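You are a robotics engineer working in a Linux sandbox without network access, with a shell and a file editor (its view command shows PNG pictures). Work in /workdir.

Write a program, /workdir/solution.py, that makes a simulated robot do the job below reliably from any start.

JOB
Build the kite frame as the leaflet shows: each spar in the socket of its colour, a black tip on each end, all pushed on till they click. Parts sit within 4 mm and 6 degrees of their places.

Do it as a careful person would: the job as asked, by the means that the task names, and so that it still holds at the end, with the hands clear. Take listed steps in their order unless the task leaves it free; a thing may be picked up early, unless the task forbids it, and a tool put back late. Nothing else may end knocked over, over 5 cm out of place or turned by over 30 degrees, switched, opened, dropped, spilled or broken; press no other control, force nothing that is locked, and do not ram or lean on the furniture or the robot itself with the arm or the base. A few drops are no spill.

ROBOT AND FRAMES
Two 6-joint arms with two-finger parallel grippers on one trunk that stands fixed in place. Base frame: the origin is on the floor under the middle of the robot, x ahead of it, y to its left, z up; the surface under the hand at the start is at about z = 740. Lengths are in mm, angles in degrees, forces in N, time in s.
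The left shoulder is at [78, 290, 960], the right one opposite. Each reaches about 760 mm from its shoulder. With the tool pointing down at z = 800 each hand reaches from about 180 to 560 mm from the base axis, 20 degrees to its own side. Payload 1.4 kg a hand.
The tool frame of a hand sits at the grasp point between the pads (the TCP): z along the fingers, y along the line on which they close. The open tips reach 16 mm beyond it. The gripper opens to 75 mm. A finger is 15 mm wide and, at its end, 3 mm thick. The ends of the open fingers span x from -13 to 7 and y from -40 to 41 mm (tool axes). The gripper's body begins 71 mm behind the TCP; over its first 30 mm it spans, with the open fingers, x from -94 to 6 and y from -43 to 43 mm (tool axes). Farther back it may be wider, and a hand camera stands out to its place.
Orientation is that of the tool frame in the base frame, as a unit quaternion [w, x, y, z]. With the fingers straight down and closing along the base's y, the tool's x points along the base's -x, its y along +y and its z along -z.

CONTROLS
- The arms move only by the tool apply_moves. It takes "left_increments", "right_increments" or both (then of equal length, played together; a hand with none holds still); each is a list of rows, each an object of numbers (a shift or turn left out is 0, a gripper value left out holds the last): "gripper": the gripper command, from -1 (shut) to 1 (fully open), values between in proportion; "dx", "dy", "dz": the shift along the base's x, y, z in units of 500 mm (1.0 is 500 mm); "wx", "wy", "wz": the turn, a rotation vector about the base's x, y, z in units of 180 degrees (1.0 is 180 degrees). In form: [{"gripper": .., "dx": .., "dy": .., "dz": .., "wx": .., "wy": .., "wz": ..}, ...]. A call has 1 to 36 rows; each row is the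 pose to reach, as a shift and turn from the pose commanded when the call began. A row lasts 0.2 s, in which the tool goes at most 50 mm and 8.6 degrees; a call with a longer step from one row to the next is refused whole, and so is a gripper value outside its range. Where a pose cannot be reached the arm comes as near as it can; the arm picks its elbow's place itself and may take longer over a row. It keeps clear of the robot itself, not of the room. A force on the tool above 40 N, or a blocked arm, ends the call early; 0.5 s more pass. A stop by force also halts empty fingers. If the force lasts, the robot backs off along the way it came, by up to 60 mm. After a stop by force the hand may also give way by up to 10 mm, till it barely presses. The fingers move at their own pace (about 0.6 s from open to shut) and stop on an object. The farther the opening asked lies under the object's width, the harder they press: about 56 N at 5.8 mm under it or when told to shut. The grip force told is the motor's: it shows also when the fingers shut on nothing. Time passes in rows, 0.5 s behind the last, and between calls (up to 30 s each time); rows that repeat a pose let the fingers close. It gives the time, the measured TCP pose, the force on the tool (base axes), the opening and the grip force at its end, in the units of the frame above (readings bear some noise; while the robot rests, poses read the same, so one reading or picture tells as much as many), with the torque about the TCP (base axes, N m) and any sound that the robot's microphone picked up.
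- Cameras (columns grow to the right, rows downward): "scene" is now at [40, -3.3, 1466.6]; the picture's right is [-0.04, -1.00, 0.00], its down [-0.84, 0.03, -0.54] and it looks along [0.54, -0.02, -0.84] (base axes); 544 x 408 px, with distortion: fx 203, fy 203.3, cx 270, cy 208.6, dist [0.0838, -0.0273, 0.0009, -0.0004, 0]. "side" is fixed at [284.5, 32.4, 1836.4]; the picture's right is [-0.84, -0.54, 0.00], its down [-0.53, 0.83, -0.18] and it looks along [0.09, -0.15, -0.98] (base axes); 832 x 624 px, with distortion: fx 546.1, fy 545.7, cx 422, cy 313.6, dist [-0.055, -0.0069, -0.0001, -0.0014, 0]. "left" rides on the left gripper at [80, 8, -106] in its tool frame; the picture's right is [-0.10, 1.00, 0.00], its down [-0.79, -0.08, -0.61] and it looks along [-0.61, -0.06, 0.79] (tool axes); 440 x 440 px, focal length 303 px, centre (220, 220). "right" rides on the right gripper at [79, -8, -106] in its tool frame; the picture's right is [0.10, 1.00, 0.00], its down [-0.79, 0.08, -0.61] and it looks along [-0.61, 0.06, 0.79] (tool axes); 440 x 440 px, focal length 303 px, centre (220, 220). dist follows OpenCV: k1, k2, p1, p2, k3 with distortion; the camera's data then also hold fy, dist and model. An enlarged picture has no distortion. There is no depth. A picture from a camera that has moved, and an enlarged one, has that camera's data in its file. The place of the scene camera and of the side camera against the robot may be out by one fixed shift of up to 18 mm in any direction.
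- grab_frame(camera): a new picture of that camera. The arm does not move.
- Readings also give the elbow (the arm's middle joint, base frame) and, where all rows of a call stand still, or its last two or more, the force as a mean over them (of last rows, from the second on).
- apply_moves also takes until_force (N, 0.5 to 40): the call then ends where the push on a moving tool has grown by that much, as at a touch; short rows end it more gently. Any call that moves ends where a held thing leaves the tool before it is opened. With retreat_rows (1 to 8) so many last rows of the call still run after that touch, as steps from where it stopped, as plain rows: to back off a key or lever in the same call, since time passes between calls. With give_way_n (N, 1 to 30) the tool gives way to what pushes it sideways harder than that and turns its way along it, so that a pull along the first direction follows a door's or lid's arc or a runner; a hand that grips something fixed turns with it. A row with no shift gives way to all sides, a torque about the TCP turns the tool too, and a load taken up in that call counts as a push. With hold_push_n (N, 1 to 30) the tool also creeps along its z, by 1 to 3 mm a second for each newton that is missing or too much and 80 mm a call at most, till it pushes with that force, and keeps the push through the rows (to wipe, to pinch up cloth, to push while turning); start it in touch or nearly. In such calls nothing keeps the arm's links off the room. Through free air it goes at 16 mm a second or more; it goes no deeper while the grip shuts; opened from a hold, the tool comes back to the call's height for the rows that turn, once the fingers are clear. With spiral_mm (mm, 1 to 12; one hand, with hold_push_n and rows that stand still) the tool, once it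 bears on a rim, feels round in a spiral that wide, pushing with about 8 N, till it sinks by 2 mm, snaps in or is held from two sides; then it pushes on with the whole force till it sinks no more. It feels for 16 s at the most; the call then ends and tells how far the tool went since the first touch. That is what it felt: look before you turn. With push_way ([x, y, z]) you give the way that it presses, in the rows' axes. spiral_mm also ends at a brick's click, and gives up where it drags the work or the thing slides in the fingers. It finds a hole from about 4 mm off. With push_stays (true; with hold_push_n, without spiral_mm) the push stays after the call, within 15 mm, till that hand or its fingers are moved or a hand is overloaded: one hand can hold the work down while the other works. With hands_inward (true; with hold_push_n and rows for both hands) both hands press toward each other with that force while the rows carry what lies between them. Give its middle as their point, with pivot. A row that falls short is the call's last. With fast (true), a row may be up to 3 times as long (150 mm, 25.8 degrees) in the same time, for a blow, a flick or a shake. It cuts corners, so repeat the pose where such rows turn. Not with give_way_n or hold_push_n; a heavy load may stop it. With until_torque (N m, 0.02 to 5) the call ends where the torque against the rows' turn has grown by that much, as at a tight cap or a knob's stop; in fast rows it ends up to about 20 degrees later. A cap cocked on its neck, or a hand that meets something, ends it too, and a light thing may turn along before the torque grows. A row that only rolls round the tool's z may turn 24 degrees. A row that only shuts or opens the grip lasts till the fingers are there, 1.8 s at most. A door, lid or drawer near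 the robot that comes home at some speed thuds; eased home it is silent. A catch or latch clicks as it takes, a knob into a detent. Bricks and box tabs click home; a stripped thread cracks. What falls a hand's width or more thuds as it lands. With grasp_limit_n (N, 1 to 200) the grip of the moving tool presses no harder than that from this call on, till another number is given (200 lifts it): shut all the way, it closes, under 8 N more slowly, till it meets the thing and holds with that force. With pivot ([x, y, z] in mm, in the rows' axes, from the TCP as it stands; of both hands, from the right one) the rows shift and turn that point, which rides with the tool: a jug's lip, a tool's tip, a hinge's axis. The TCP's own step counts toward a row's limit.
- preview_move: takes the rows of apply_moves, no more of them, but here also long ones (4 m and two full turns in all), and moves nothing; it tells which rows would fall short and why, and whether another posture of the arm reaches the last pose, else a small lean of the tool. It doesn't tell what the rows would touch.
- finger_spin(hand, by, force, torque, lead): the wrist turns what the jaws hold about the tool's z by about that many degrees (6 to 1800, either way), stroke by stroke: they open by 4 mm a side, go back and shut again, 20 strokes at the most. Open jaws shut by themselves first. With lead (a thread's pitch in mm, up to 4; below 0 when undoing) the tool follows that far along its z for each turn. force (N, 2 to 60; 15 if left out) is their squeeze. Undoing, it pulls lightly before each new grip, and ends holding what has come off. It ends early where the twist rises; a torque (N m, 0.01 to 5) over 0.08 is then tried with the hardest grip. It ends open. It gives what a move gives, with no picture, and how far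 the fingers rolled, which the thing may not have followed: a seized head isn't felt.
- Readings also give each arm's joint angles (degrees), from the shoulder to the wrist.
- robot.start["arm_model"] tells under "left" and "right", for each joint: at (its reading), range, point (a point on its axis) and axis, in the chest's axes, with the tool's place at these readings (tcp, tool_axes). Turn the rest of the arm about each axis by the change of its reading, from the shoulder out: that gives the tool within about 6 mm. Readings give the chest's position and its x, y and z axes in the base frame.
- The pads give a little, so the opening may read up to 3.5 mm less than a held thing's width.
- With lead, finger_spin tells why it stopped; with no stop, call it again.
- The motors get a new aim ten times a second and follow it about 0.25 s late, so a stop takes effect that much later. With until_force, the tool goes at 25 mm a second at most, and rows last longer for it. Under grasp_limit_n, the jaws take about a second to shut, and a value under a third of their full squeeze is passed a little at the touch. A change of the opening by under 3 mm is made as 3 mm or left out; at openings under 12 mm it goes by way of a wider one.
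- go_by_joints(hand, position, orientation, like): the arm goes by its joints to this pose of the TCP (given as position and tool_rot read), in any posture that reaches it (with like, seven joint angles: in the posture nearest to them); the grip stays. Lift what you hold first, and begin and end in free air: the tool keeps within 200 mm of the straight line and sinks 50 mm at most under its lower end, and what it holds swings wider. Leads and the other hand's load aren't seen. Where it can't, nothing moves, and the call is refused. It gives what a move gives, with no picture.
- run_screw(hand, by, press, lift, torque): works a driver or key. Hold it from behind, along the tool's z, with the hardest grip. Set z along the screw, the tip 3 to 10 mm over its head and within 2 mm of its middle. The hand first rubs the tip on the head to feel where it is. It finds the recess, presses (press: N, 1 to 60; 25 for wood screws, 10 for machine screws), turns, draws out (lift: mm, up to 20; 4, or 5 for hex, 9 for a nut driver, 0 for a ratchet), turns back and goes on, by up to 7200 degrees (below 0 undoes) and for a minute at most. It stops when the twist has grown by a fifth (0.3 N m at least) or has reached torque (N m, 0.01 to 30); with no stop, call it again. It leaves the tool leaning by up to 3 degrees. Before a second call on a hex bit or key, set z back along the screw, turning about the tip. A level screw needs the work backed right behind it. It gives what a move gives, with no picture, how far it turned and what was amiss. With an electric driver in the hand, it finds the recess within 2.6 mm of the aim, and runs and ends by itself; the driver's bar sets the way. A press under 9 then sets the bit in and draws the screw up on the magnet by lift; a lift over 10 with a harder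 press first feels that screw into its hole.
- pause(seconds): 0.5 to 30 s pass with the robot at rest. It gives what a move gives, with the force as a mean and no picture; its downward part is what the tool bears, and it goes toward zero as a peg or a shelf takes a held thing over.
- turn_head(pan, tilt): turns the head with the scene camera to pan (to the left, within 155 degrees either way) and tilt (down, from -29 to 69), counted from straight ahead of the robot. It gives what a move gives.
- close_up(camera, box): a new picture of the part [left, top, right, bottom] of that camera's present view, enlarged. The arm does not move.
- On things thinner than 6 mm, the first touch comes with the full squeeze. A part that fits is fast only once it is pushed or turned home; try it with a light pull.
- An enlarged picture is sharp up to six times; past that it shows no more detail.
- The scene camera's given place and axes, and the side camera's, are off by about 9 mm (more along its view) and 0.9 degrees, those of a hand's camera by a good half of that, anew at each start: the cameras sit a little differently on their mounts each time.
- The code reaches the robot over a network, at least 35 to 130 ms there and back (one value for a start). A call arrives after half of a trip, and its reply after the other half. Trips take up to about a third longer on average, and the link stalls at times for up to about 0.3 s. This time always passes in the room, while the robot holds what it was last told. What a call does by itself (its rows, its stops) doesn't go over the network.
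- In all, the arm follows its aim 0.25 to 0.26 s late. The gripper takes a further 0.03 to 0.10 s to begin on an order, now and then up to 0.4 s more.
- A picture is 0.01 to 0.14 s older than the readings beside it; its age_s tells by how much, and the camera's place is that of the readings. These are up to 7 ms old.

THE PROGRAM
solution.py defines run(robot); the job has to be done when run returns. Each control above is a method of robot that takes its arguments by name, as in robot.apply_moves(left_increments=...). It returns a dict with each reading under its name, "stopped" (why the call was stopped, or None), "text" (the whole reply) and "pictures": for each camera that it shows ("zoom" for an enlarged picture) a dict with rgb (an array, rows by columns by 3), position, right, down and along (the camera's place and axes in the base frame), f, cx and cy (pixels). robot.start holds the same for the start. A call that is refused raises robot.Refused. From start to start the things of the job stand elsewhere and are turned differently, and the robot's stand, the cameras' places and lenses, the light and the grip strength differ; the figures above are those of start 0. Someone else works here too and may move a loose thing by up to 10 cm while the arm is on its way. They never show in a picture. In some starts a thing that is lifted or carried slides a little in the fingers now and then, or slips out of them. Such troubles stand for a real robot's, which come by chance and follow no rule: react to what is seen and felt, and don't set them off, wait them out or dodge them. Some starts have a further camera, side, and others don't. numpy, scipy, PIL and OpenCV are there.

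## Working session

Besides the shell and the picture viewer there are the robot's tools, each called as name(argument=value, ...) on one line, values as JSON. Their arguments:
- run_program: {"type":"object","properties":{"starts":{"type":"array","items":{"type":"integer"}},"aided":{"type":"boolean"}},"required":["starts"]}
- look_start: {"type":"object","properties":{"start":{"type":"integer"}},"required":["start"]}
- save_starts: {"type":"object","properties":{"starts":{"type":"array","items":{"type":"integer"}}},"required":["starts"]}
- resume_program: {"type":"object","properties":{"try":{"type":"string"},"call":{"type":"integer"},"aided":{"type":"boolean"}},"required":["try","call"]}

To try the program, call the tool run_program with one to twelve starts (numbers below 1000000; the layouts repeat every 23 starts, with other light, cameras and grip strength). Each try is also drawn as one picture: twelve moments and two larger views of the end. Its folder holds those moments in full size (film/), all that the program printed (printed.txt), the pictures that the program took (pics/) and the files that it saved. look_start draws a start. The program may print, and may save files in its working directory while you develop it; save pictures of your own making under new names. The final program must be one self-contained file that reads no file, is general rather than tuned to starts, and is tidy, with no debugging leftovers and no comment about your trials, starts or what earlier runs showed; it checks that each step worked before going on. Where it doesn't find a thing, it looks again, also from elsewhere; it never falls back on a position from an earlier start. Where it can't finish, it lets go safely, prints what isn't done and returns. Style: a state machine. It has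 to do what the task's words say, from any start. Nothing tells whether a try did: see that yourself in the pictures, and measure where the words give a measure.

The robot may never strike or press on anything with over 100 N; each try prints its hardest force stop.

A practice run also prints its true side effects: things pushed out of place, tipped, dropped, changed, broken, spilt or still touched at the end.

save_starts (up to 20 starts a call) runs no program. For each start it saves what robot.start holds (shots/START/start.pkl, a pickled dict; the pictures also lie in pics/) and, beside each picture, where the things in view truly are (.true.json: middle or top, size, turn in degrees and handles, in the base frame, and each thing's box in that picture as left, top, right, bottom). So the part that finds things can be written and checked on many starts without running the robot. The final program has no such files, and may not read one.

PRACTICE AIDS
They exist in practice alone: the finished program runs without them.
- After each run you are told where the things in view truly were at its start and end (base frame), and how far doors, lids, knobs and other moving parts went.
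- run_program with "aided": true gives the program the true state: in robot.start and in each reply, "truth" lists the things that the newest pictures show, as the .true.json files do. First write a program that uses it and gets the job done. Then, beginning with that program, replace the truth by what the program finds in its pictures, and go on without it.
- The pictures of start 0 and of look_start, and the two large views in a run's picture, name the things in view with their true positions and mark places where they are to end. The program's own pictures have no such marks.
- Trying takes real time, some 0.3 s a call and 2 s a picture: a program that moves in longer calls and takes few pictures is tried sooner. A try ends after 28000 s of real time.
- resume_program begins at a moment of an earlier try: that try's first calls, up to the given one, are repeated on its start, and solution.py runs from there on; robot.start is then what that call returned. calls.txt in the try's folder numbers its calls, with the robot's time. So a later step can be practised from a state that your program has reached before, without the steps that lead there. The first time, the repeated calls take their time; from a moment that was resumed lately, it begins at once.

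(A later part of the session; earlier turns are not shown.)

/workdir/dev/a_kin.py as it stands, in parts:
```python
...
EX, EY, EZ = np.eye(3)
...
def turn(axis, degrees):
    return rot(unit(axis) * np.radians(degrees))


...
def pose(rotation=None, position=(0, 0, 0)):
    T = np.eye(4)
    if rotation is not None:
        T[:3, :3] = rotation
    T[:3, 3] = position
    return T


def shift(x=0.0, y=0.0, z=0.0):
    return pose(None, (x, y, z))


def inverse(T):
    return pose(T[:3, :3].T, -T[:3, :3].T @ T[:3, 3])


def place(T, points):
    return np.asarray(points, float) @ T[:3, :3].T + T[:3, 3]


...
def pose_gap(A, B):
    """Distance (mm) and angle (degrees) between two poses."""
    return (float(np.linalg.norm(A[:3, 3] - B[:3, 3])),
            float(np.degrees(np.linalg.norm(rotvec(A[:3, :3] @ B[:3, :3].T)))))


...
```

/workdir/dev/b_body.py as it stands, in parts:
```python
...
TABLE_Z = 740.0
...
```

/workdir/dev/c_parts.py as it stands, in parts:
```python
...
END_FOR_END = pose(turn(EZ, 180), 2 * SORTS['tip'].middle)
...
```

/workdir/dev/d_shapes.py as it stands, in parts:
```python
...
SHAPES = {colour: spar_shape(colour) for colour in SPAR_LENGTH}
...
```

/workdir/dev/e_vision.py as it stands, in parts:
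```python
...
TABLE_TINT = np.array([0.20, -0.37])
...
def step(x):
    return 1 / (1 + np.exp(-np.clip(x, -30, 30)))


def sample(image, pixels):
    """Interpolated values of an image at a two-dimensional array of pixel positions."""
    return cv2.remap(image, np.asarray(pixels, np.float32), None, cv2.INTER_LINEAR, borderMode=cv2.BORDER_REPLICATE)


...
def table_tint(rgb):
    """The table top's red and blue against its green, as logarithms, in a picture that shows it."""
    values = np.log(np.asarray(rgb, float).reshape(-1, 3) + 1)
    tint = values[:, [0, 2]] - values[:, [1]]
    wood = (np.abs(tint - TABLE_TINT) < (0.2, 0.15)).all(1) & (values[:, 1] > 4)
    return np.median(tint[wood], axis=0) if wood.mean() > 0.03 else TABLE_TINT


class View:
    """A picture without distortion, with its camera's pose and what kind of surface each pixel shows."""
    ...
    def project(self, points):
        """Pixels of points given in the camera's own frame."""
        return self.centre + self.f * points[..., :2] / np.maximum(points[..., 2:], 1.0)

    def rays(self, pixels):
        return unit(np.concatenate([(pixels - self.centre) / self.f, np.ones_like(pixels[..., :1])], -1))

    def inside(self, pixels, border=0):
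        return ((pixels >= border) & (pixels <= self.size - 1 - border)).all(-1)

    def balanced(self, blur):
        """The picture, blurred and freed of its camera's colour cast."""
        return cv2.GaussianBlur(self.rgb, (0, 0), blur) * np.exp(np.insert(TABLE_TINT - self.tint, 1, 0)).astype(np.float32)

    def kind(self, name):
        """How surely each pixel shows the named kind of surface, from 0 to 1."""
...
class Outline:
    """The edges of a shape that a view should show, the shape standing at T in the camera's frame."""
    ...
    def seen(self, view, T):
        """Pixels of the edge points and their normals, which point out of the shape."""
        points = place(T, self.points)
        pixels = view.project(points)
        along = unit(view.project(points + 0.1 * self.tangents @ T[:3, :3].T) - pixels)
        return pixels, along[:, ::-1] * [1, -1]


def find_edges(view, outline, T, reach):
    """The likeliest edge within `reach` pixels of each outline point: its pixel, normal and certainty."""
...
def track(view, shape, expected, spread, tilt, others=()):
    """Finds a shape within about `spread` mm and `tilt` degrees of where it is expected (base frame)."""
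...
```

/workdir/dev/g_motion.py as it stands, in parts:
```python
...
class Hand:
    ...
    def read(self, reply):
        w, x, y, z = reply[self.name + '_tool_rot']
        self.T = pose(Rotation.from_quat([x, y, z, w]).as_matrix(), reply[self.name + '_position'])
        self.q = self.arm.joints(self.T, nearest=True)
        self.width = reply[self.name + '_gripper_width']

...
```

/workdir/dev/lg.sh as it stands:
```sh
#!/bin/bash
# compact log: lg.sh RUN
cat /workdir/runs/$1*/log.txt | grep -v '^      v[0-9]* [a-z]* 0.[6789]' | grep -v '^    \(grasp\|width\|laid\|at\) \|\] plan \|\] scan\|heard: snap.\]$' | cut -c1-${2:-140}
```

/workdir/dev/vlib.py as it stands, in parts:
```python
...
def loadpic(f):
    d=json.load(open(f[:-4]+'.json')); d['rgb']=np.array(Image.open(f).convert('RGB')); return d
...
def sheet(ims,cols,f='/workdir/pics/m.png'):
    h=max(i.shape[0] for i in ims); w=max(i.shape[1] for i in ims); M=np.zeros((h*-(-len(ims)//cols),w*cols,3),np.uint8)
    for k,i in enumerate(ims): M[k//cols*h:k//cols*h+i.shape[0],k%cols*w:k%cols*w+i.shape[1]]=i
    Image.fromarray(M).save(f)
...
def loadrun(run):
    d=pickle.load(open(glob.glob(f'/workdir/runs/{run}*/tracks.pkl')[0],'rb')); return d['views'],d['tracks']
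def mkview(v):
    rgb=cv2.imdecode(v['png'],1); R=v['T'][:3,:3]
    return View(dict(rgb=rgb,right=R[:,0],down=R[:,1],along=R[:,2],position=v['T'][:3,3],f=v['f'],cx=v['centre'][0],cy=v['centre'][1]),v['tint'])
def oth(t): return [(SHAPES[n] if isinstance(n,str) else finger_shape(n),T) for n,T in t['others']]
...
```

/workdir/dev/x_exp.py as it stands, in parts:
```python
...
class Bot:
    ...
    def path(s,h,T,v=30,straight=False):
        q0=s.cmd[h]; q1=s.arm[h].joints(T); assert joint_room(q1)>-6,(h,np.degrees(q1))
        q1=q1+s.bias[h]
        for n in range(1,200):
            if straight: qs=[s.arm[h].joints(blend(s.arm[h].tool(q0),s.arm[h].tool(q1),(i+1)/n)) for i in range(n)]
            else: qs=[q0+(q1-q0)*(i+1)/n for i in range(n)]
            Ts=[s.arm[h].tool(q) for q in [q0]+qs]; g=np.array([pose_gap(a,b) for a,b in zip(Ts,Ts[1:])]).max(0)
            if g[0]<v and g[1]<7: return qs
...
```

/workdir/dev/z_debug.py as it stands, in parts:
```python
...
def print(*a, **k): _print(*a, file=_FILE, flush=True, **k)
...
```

View /workdir/pics/m.png

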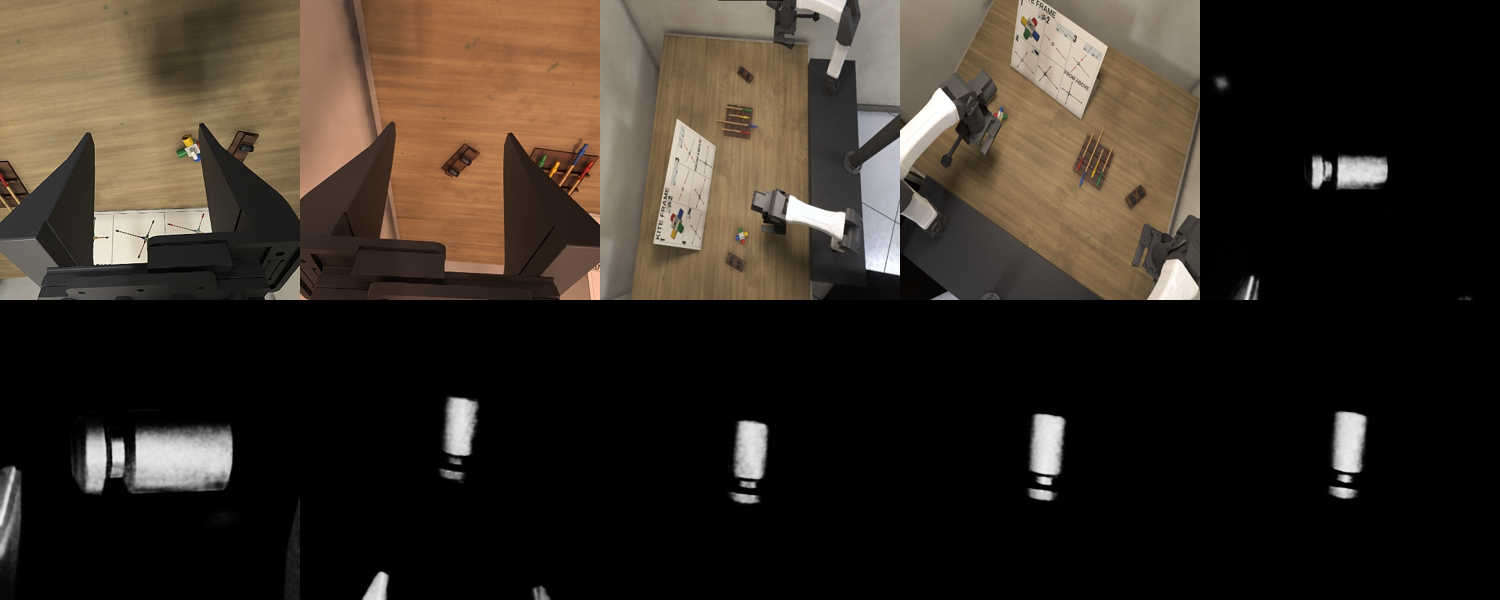

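```bash
cd /workdir; cat > dev/t67.py <<'EOF'
exec(open('/workdir/dev/vlib.py').read())
P='/workdir/runs/036_start172/pics/'
ims=[]
for t in (np.array([0.39,-0.43]),np.array([0.41,-0.45])):
  for n in (621,640,645,661,743):
    v=View(loadpic(P+f'{n}_zoom.png'),t)
    m=cv2.GaussianBlur(v.kind('black'),(0,0),15); px=np.array(np.unravel_index(m.argmax(),m.shape)[::-1],float)
    way=v.T[:3,:3]@v.rays(px); spot=v.T[:3,3]+way*(750-v.T[2,3])/way[2]
    middle=shift(-13); fit=max((track(v,SHAPES['tip'],pose(turn(EZ,y),spot)@middle,28,17) for y in range(0,360,30)),key=lambda f:f.support)
    d=np.log(v.balanced(1.4)+2); w=d[...,0]-d[...,2]; r=d[...,0]-d[...,1]
    x,y=px.astype(int)
    if n==621: line=(slice(y-60,y+61,6),x)
    else: line=(y,slice(x-60,x+61,6))
    print(n,'%.2f'%fit.support); 
    if t[0]>0.4: print('  w',w[line]); print('  r',r[line]); print('  g',v.rgb[...,1][line].round())
    if t[0]>0.4:
        C=inverse(v.T); o=Outline(v,SHAPES['tip'],C@fit.T,[]); tg,nn,c=find_edges(v,o,C@fit.T,2.5); p,_=o.seen(v,C@fit.T)
        im=cv2.resize(((v.rgb/255)**.5*255).astype(np.uint8),None,fx=2,fy=2,interpolation=cv2.INTER_CUBIC)
        for pp,cc,ou in zip(p,c,o.outer): cv2.circle(im,tuple(int(a) for a in pp*2+.5),2 if ou else 1,(int(255*(1-cc)),int(255*cc),0),-1)
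        cx,cy=(p.mean(0)*2).astype(int); ims.append(im[max(cy-170,0):cy+170,max(cx-150,0):cx+150])
sheet(ims,5)
EOF
OMP_NUM_THREADS=1 python3 dev/t67.py
```

```text
621 0.53
640 0.44
645 0.50
661 0.57
743 0.50
621 0.59
  w [0.79 0.79 0.83 0.85 0.75 0.63 0.43 0.34 0.29 0.26 0.23 0.24 0.27 0.35 0.41 0.69 0.7  0.69 0.67 0.67 0.68]
  r [0.27 0.27 0.29 0.3  0.29 0.26 0.18 0.15 0.12 0.12 0.11 0.11 0.11 0.15 0.16 0.24 0.24 0.24 0.23 0.23 0.23]
  g [33. 29. 26. 19. 16. 17. 22. 25. 27. 27. 28. 29. 28. 27. 38. 48. 50. 51. 54. 55. 56.]
640 0.56
  w [0.63 0.63 0.64 0.64 0.65 0.55 0.47 0.36 0.29 0.24 0.23 0.22 0.26 0.32 0.4  0.69 0.74 0.71 0.7  0.67 0.67]
  r [0.23 0.23 0.24 0.23 0.23 0.23 0.2  0.15 0.14 0.11 0.11 0.11 0.14 0.17 0.23 0.28 0.26 0.26 0.25 0.24 0.24]
  g [59. 58. 54. 52. 50. 28. 26. 30. 31. 38. 37. 31. 22. 17. 15. 13. 26. 33. 39. 45. 47.]
645 0.61
  w [0.68 0.69 0.69 0.7  0.7  0.55 0.42 0.33 0.29 0.26 0.23 0.23 0.26 0.29 0.42 0.66 0.76 0.77 0.74 0.7  0.7 ]
  r [0.24 0.24 0.25 0.25 0.24 0.22 0.18 0.14 0.13 0.12 0.11 0.11 0.12 0.15 0.2  0.26 0.27 0.26 0.26 0.25 0.25]
  g [51. 49. 47. 46. 47. 28. 28. 34. 35. 36. 36. 29. 23. 20. 17. 16. 27. 32. 36. 44. 47.]
661 0.65
  w [0.6  0.61 0.6  0.6  0.6  0.55 0.41 0.32 0.27 0.24 0.21 0.2  0.22 0.29 0.38 0.59 0.61 0.62 0.61 0.62 0.61]
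  r [0.22 0.22 0.22 0.23 0.22 0.21 0.18 0.14 0.12 0.11 0.1  0.1  0.12 0.16 0.19 0.25 0.22 0.24 0.22 0.23 0.23]
  g [73. 68. 68. 65. 65. 40. 30. 34. 36. 41. 42. 33. 26. 22. 18. 17. 32. 45. 53. 60. 63.]
743 0.60
  w [0.61 0.61 0.61 0.61 0.6  0.53 0.42 0.33 0.27 0.23 0.21 0.19 0.21 0.29 0.42 0.72 0.69 0.64 0.63 0.62 0.61]
  r [0.22 0.22 0.23 0.23 0.23 0.21 0.19 0.14 0.12 0.11 0.1  0.11 0.11 0.16 0.21 0.31 0.25 0.24 0.23 0.23 0.22]
  g [67. 65. 63. 63. 62. 35. 28. 31. 35. 38. 38. 33. 26. 19. 15. 13. 31. 44. 50. 58. 63.]
```

View /workdir/pics/m.png

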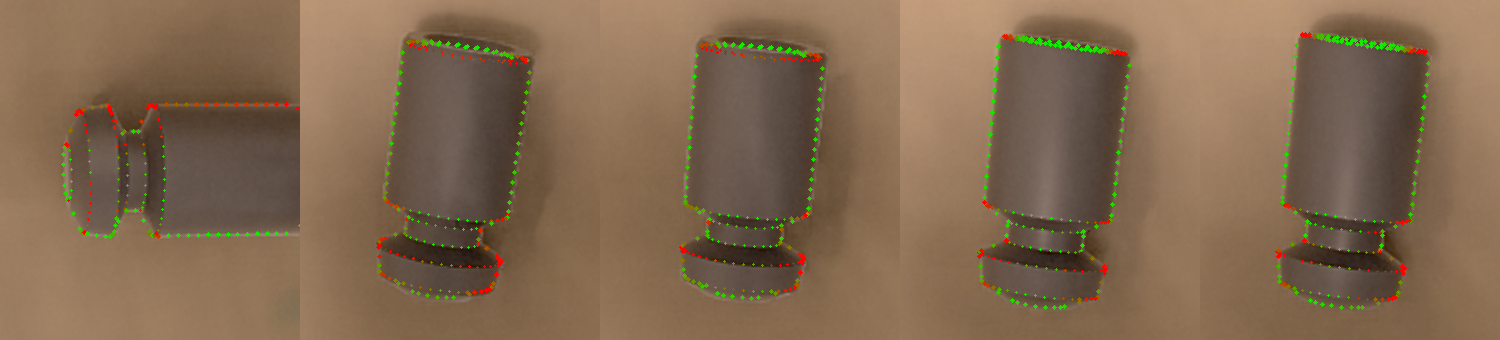

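```bash
cd /workdir; cat > dev/t68.py <<'EOF'
exec(open('/workdir/dev/vlib.py').read())
def tint2(rgb):
    values = np.log(np.asarray(rgb, float).reshape(-1, 3) + 1)
    tints, tint = (values[:, [0, 2]] - values[:, [1]])[values[:, 1] > 4], TABLE_TINT
    for reach in (0.35, 0.2, 0.12):
        wood = (np.abs(tints - tint) < reach).all(1) & (tints[:,0]-tints[:,1] > 0.25)
        if wood.sum() > 0.02*len(values): tint = np.median(tints[wood], axis=0)
    return tint
seen={}
for f in sorted(glob.glob('/workdir/runs/0[23]*/pics/000_*.png'))+sorted(glob.glob('/workdir/shots/*/pics/000_*.png')):
    st=f.split('/')[3].split('start')[-1]; cam=f.split('_')[-1][:-4]
    if (st,cam) in seen or cam=='zoom': continue
    rgb=np.array(Image.open(f).convert('RGB')); seen[st,cam]=(table_tint(rgb),tint2(rgb),f,np.median(rgb[...,1]))
A=np.array([v[0] for v in seen.values()]);B=np.array([v[1] for v in seen.values()])
print(len(A)); print(np.percentile(B,[0,1,5,50,95,99,100],axis=0).T, B.std(0), np.corrcoef(B.T)[0,1])
ks=list(seen); o=np.argsort(-np.abs(A-B).max(1))[:12]
for i in o: print(ks[i],A[i],B[i])
ex=list(np.argsort(B[:,0])[[0,1,-1,-2]])+list(np.argsort(B[:,1])[[0,1,-1,-2]])+list(o[:7])
ims=[]
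for i in ex:
    im=np.array(Image.open(seen[ks[i]][2]).convert('RGB').resize((260,260))); cv2.putText(im,f'{ks[i][0]} {ks[i][1]} {B[i]}',(3,14),0,.45,(255,255,255),1); ims.append(im)
sheet(ims,5)
EOF
OMP_NUM_THREADS=1 python3 dev/t68.py
```

```text
388
[[ 0.05  0.11  0.14  0.21  0.27  0.3   0.41]
 [-0.48 -0.46 -0.42 -0.36 -0.28 -0.24 -0.16]] [0.04 0.04] -0.6901007898783084
('8', 'scene') [ 0.27 -0.4 ] [ 0.14 -0.16]
('174', 'side') [ 0.22 -0.39] [ 0.11 -0.16]
('172', 'right') [ 0.39 -0.43] [ 0.41 -0.45]
('14', 'scene') [ 0.24 -0.46] [ 0.25 -0.48]
('114', 'scene') [ 0.35 -0.46] [ 0.36 -0.47]
('116', 'side') [ 0.27 -0.45] [ 0.28 -0.46]
('15', 'scene') [ 0.26 -0.43] [ 0.27 -0.44]
('117', 'right') [ 0.06 -0.24] [ 0.06 -0.24]
('171', 'scene') [ 0.26 -0.45] [ 0.27 -0.45]
('107', 'scene') [ 0.35 -0.42] [ 0.35 -0.43]
('171', 'side') [ 0.22 -0.43] [ 0.22 -0.44]
('116', 'scene') [ 0.22 -0.42] [ 0.23 -0.43]
```

View /workdir/pics/m.png

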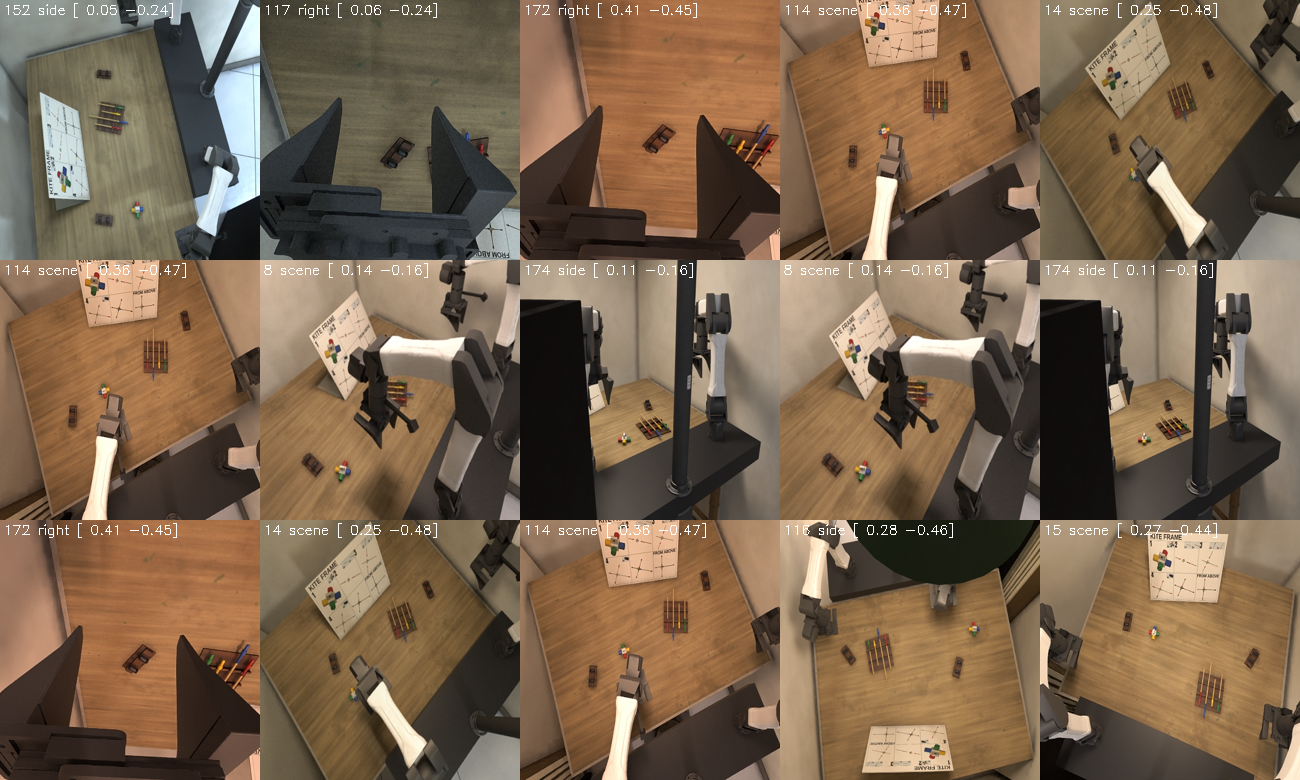

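```bash
cd /workdir; cat > dev/t69.py <<'EOF'
exec(open('/workdir/dev/vlib.py').read())
def tint3(picture):
    view, tint = View(picture, TABLE_TINT), TABLE_TINT
    pixels = view.project(place(inverse(view.T), np.stack(np.meshgrid(range(200, 660, 5), range(-500, 500, 5), [TABLE_Z]), -1)[:, :, 0]))
    values = np.log(sample(view.rgb, pixels)[view.inside(pixels)] + 1)
    tints = (values[:, [0, 2]] - values[:, [1]])[values[:, 1] > 4]
    for window in ((0.3, 0.17), (0.15, 0.12)):
        wood = tints[(np.abs(tints - tint) < window).all(1)]
        tint = np.median(wood, axis=0) if len(wood) > 300 else tint
    return tint,len(wood)
seen={}
for f in sorted(glob.glob('/workdir/runs/0[23]*/pics/000_*.png'))+sorted(glob.glob('/workdir/shots/*/pics/000_*.png')):
    st=f.split('/')[3].split('start')[-1]; cam=f.split('_')[-1][:-4]
    if (st,cam) in seen or cam=='zoom': continue
    p=loadpic(f); seen[st,cam]=(table_tint(p['rgb']),*tint3(p))
A=np.array([v[0] for v in seen.values()]);B=np.array([v[1] for v in seen.values()]);N=np.array([v[2] for v in seen.values()])
ks=list(seen); o=np.argsort(-np.abs(A-B).max(1))[:10]
for i in o: print(ks[i],A[i],B[i],N[i])
print([(ks[i],N[i]) for i in np.argsort(N)[:8]]); np.set_printoptions(precision=4); print((B-A).mean(0),(B-A).std(0))
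EOF
OMP_NUM_THREADS=1 python3 dev/t69.py
cat > dev/t70.py <<'EOF'
exec(open('/workdir/dev/vlib.py').read())
# data set: best tip track per view in pick/inspect/survey
D=[]
for d in sorted(glob.glob('/workdir/runs/03[1-5]_*')):
    V,TR=loadrun(os.path.basename(d)); by=collections.defaultdict(list)
    for t in TR:
        if t['name']=='tip' and t['state'] in('pick','inspect','survey','scan'): by[t['view'],tuple(place(t['expected'],[13,0,0]).round())].append(t)
    for (n,_),ts in by.items():
        b=max(ts,key=lambda t:t['support']); D.append(dict(run=os.path.basename(d),n=n,view=V[n],best=b,all=ts,state=b['state']))
pickle.dump(D,open('/workdir/dev/tips.pkl','wb'))
for s in ('pick','inspect','survey','scan'):
    S=np.array([d['best']['support'] for d in D if d['state']==s])
    if len(S): print(s,len(S),np.histogram(S,np.arange(0,1.31,.1))[0])
EOF
OMP_NUM_THREADS=1 python3 dev/t70.py
```

```text
('172', 'right') [ 0.39 -0.43] [ 0.41 -0.45] 5717
('14', 'scene') [ 0.24 -0.46] [ 0.26 -0.48] 15149
('110', 'scene') [ 0.2  -0.37] [ 0.19 -0.35] 13967
('108', 'scene') [ 0.25 -0.36] [ 0.23 -0.35] 12408
('4', 'scene') [ 0.22 -0.37] [ 0.21 -0.36] 10927
('114', 'scene') [ 0.35 -0.46] [ 0.36 -0.47] 15203
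('152', 'left') [ 0.11 -0.29] [ 0.1  -0.28] 2989
('159', 'scene') [ 0.13 -0.25] [ 0.12 -0.24] 15042
('110', 'side') [ 0.16 -0.35] [ 0.16 -0.34] 10210
('131', 'left') [ 0.17 -0.38] [ 0.17 -0.37] 4830
[(('106', 'left'), np.int64(2665)), (('152', 'left'), np.int64(2989)), (('149', 'left'), np.int64(3736)), (('168', 'left'), np.int64(4100)), (('155', 'right'), np.int64(4129)), (('162', 'left'), np.int64(4168)), (('113', 'left'), np.int64(4295)), (('9', 'left'), np.int64(4310))]
[-0.002  0.002] [0.0028 0.0036]
pick 1110 [  7   0   0   0   2  29  90 244 527 211   0   0   0]
inspect 264 [  6   1   0   1   1   5   9  63 114  63   1   0   0]
survey 466 [  0   0 104  86  16   0   0  19 116 101  24   0   0]
```

```bash
cd /workdir; cat > dev/t71.py <<'EOF'
exec(open('/workdir/dev/vlib.py').read())
D=pickle.load(open('/workdir/dev/tips.pkl','rb'))
L=sorted([(d['best']['support'],i) for i,d in enumerate(D) if d['state']!='survey'])[:35]
ims=[]
for s,i in L:
    d=D[i]; v=mkview(d['view']); t=d['best']; C=inverse(v.T)
    im=((v.rgb/255)**.7*255).astype(np.uint8)
    try:
        o=Outline(v,SHAPES['tip'],C@t['T'],[(a,C@b) for a,b in oth(t)]); px,_=o.seen(v,C@t['T'])
        for p in px[o.outer]: cv2.circle(im,tuple(int(x) for x in p),1,(255,0,255),-1)
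    except Exception: pass
    im=cv2.resize(im,(200,200),interpolation=cv2.INTER_AREA); cv2.putText(im,f"{i} {d['run'][:3]}/{d['run'][9:]} {d['state'][0]} {s:.2f}",(3,14),0,.45,(255,255,255),1); ims.append(im)
sheet(ims,7)
EOF
OMP_NUM_THREADS=1 python3 dev/t71.py
```

```text
(no output)
```

View /workdir/pics/m.png

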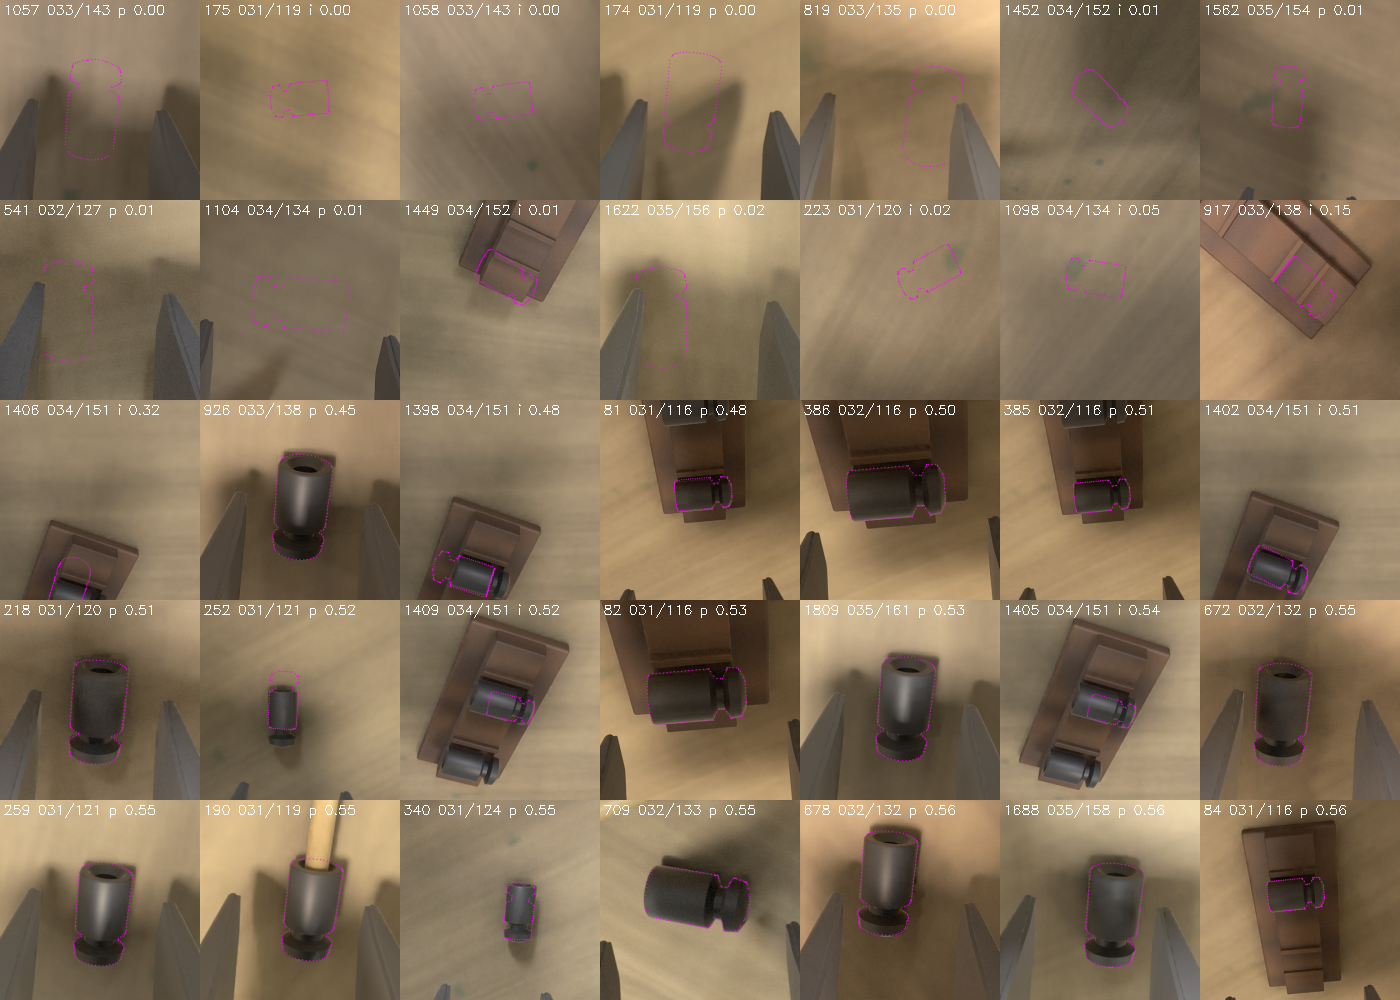

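```bash
cd /workdir; cat > dev/t72.py <<'EOF'
exec(open('/workdir/dev/vlib.py').read())
D=pickle.load(open('/workdir/dev/tips.pkl','rb'))
rng=np.random.default_rng(0)
true=[i for i,d in enumerate(D) if d['state']!='survey' and d['best']['support']>0.44 and i not in (1398,252,1409,1405,340,1406)]
low=sorted(true,key=lambda i:D[i]['best']['support'])[:50]; rest=list(rng.choice(true,30))
false=sorted([i for i,d in enumerate(D) if d['state']=='survey' and d['best']['support']<0.6],key=lambda i:-D[i]['best']['support'])[:40]
def black(v,mode):
    dim=np.log(v.balanced(1.4)+2); w,r=dim[...,0]-dim[...,2],dim[...,0]-dim[...,1]
    a,b={'old':(.42,.22),'A':(.48,.25),'A2':(.52,.27)}.get(mode,(0,0))
    if mode[0]=='B':
        sh=step((float(mode[1:])-dim[...,1])/0.15); a,b=.42+.12*sh,.22+.05*sh
    v.kind('black'); v.maps['black']=step((a-np.abs(w))/.04)*step((b-np.abs(r))/.04)*step((4.85-dim[...,1])/.1)
for mode in sys.argv[1:]:
    out={}
    for name,I in (('low',low),('rest',rest),('false',false)):
        R=[]
        for i in I:
            d=D[i]; v=mkview(d['view']); black(v,mode); t=d['best']
            f=track(v,SHAPES['tip'],t['expected'],t['spread'],t['tilt'],oth(t))
            g=track(v,SHAPES['tip'],f.T@END_FOR_END,t['spread'],t['tilt'],oth(t)).support if name!='false' else 0
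            R.append((f.support,g,f.support-g,pose_gap(f.T,t['T'])[0]))
        R=np.array(R); print(mode,name,'support',np.percentile(R[:,0],[0,10,50,90,100]),*(() if name=='false' else ('reversed',np.percentile(R[:,1],[50,90,100]),'margin',np.percentile(R[:,2],[0,10,50]),'moved',np.percentile(R[:,3],[50,90,100]))),flush=True)
EOF
export OMP_NUM_THREADS=1 OPENBLAS_NUM_THREADS=1; (time python3 dev/t72.py old A A2) > /tmp/o1 2>&1 & python3 dev/t72.py B3.9 B4.2 > /tmp/o2 2>&1; wait; cat /tmp/o1 /tmp/o2
```

```text
old low support [0.45 0.51 0.58 0.62 0.63] reversed [0.41 0.48 0.58] margin [0.02 0.1  0.17] moved [0. 0. 0.]
old rest support [0.45 0.76 0.85 0.94 0.99] reversed [0.52 0.56 0.65] margin [0.04 0.24 0.33] moved [0. 0. 0.]
old false support [0.36 0.36 0.39 0.44 0.46]
A low support [0.29 0.59 0.67 0.72 0.75] reversed [0.46 0.51 0.61] margin [-0.13  0.14  0.21] moved [ 0.27  3.01 17.76]
A rest support [0.58 0.78 0.87 0.94 0.97] reversed [0.53 0.58 0.66] margin [0.16 0.24 0.35] moved [0.19 0.87 8.89]
A false support [0.28 0.44 0.49 0.52 0.54]
A2 low support [0.11 0.62 0.72 0.79 0.82] reversed [0.48 0.54 0.66] margin [-0.34  0.13  0.24] moved [ 0.45  3.61 15.68]
A2 rest support [0.65 0.78 0.88 0.94 0.98] reversed [0.54 0.58 0.68] margin [0.18 0.26 0.36] moved [0.18 1.05 8.82]
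A2 false support [0.35 0.45 0.52 0.55 0.57]

real	1m54.000s
user	1m52.014s
sys	0m0.422s
B3.9 low support [0.31 0.65 0.74 0.82 0.84] reversed [0.48 0.54 0.62] margin [-0.13  0.14  0.25] moved [ 0.39  3.61 19.03]
B3.9 rest support [0.67 0.8  0.89 0.96 0.98] reversed [0.53 0.59 0.67] margin [0.19 0.27 0.36] moved [0.14 1.01 9.06]
B3.9 false support [0.36 0.39 0.43 0.48 0.53]
B4.2 low support [0.13 0.65 0.74 0.81 0.83] reversed [0.49 0.54 0.66] margin [-0.3   0.13  0.25] moved [ 0.57  3.6  32.49]
B4.2 rest support [0.68 0.79 0.89 0.98 0.99] reversed [0.53 0.59 0.68] margin [0.22 0.27 0.37] moved [0.16 1.43 8.78]
B4.2 false support [0.4  0.41 0.48 0.51 0.53]
```

```bash
cd /workdir; cat > dev/t73.py <<'EOF'
exec(open('/workdir/dev/t72.py').read().split('for mode in')[0])
ims=[]
for i in low+rest:
    d=D[i]; v=mkview(d['view']); black(v,'B3.9'); t=d['best']
    f=track(v,SHAPES['tip'],t['expected'],t['spread'],t['tilt'],oth(t)); m=pose_gap(f.T,t['T'])[0]
    if m>2.5:
        C=inverse(v.T); im=((v.rgb/255)**.7*255).astype(np.uint8); im2=np.dstack([v.kind('black')*255]*3).astype(np.uint8)
        for T,col in ((t['T'],(255,0,255)),(f.T,(0,255,0))):
            o=Outline(v,SHAPES['tip'],C@T,[(a,C@b) for a,b in oth(t)]); px,_=o.seen(v,C@T)
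            for p in px[o.outer]: cv2.circle(im,tuple(int(x) for x in p),1,col,-1)
        im=cv2.resize(im,(300,300),interpolation=cv2.INTER_AREA); cv2.putText(im,f"{i} {t['support']:.2f}>{f.support:.2f} {m:.0f}mm",(3,14),0,.45,(255,255,255),1)
        ims.append(np.hstack([im,cv2.resize(im2,(300,300))[:,90:210]]))
sheet(ims,4)
EOF
OMP_NUM_THREADS=1 python3 dev/t73.py
```

```text
(no output)
```

View /workdir/pics/m.png

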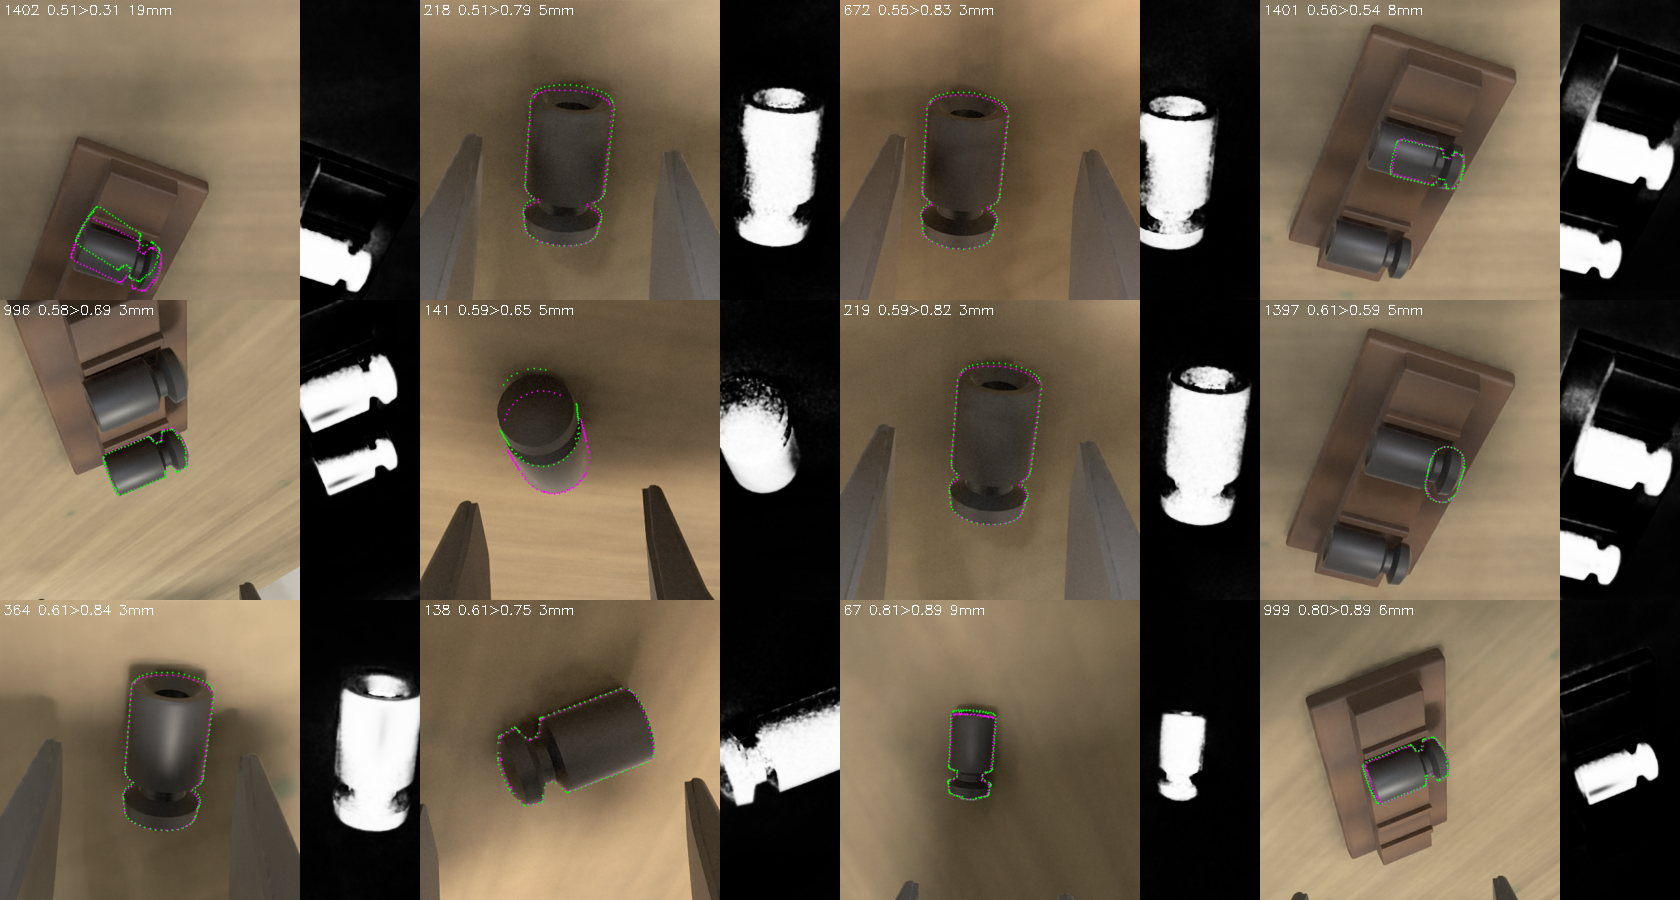

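```bash
cd /workdir; python3 - <<'EOF'
import pickle,numpy as np
np.set_printoptions(precision=1,suppress=True)
D=pickle.load(open('dev/tips.pkl','rb'))
for i in (138,139,140,141,142,143,1397,1398,1401,1402,1405,1409,1410,1411,1412,1413): 
    d=D[i]; T=d['view']['T']; t=d['best']; print(i,d['run'],d['state'],d['view']['call'],'%.2f'%t['support'],'cam',T[:3,3],T[:3,2]*10,'exp',t['expected'][:3,3],'fit',t['T'][:3,3],t['T'][:3,0]*10)
EOF
dev/lg.sh 034_start151 130 | grep -v "closed\|level\|^      v" | awk '/^\[/{split($1,a,"["); n=a[2]+0} n<=150' | head -50
```

```text
138 031_start118 pick 67 0.61 cam [587.9 317.1 847.6] [ 4.3 -7.4 -5.1] exp [673.1 213.5 748.8] fit [674.6 212.9 747.8] [-9.3 -3.5 -0.6]
139 031_start118 inspect 74 0.64 cam [473.6 248.8 901.5] [ 9.  -2.1 -3.9] exp [664.4 225.5 755. ] fit [683.2 221.4 744.4] [ 9.5  3.1 -0.6]
140 031_start118 pick 76 0.74 cam [502.2 174.4 840.3] [ 9.6  2.5 -1.5] exp [683.2 221.4 744.4] fit [673.7 221.5 752.5] [ 9.2  3.7 -1.2]
141 031_start118 pick 78 0.59 cam [534.  177.  809.4] [ 9.3  3.1 -2.2] exp [673.7 221.5 752.5] fit [675.7 218.6 751.2] [ 9.2  3.8 -0.9]
142 031_start118 pick 307 0.91 cam [ 303.6 -200.8  958.7] [ 1.9 -4.3 -8.8] exp [ 326.7 -245.1  747. ] fit [ 331.1 -235.3  744.7] [-3.1  9.5 -0.1]
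143 031_start118 pick 311 0.84 cam [ 345.5 -252.3  960.3] [-1.7  4.1 -9. ] exp [ 331.1 -235.3  744.7] fit [ 321.7 -228.7  740.7] [-3.1  9.5  0.3]
1397 034_start151 inspect 395 0.61 cam [ 470.1 -318.9  959.7] [ 8.3  0.3 -5.6] exp [ 766.2 -339.9  755. ] fit [ 772.2 -323.7  759.8] [ 9.9 -1.1 -1. ]
1398 034_start151 inspect 396 0.48 cam [ 469.5 -318.8  962. ] [ 8.3  0.3 -5.6] exp [ 635.5 -312.5  755. ] fit [ 650.4 -328.3  789.5] [-1.9 -9.7 -1.8]
1401 034_start151 inspect 417 0.56 cam [ 467.9 -321.   963.4] [ 8.3  0.3 -5.6] exp [ 764.1 -352.   755. ] fit [ 755.8 -344.   765.5] [0.9 9.8 2. ]
1402 034_start151 inspect 418 0.51 cam [ 467.1 -320.9  964.7] [ 8.3  0.3 -5.6] exp [ 629.  -336.6  755. ] fit [ 649.8 -344.9  779.2] [4.5 8.9 0.9]
1405 034_start151 inspect 439 0.54 cam [ 469.9 -320.1  968.1] [ 8.4  0.3 -5.5] exp [ 771.2 -352.6  755. ] fit [ 758.5 -343.9  775.3] [1.3 9.7 1.8]
1409 034_start151 inspect 461 0.52 cam [ 469.3 -320.9  960. ] [ 8.3  0.3 -5.5] exp [ 768.3 -352.9  755. ] fit [ 758.4 -344.3  762.8] [1.2 9.8 1.6]
1410 034_start151 inspect 462 0.64 cam [ 468.3 -320.9  961.8] [ 8.3  0.3 -5.6] exp [ 629.1 -336.6  755. ] fit [ 652.1 -345.9  779.8] [ 3.   9.5 -0.1]
1411 034_start151 pick 464 0.87 cam [ 488.3 -282.4  932.9] [ 8.6 -2.  -4.6] exp [ 652.1 -345.9  779.8] fit [ 647.5 -349.1  778.7] [3.4 9.4 0.2]
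1412 034_start151 pick 466 0.93 cam [ 509.2 -294.7  870.5] [ 8.7 -2.4 -4.2] exp [ 647.5 -349.1  778.7] fit [ 641.8 -350.1  775.8] [3.4 9.4 0.1]
1413 034_start151 pick 468 0.90 cam [ 505.7 -293.7  867.5] [ 8.8 -2.5 -4.1] exp [ 641.8 -350.1  775.8] fit [ 640.3 -349.6  775.3] [3.5 9.4 0. ]
[0 t=0] survey   
    loose [('tip', [445, 389]), ('tip', [403, 403]), ('cross', [445, -39]), ('tip', [676, -343]), ('tip', [636, -325]), ('yellow',
[18 t=4] calibrate   
    errors [array([-2.6, -6.4, -5.3]), array([0., 0., 0.])]
[21 t=20] calibrate   
    errors [array([-2.6, -6.4, -5.3]), array([ 9.8,  1.4, -5.2])]
    loose [('tip', [445, 389]), ('tip', [403, 403]), ('cross', [445, -39]), ('tip', [676, -343]), ('tip', [636, -325]), ('yellow',
[24 t=29] inspect cross [444.9 -38.6 755. ] 
[27 t=33] inspect tip [444.9 389.2 755. ] 
[30 t=39] pick tip [444.  385.4 763.1] left
[38 t=58] lay   left
[45 t=71] inspect tip [403.2 403.2 755. ] 
[48 t=74] pick tip [400.8 398.6 762.7] left
[56 t=92] lay   left
[63 t=106] pick cross [441.2 -53.8 753.9] left
pick: the cross does not lie as expected
[68 t=116] recover   
[68 t=116] inspect cross [442.2 -54.  754.3] 
[71 t=118] pick cross [521.6 -66.  753.9] left
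[80 t=138] lay   left
[87 t=151] pick cross [420. 180. 754.] left
[95 t=166] inspect yellow [ 418.  -247.7  755. ] 
[99 t=170] pick yellow [ 429.6 -244.6  755.9] right
[109 t=192] lay   right
[116 t=206] pick yellow [466.5 -96.6 744.8] right
[126 t=223] present   
[134 t=243] align   
[139 t=248] insert   
crossed [-11.3  -0.5  -0.7]
in [-16.4  -0.4  -0.1]
seen [-14.8   0.1  -0.2]
[142 t=255] press   
   >> 143 stopped in row 8 (right hand): the arm was blocked; the commanded pose is now the measured one ['heard: snap', 'stopped 
press 19 [-17.3   0.    0.5] snap
[144 t=260] release   
[147 t=268] inspect blue [ 368.2 -209.   755. ] 
```

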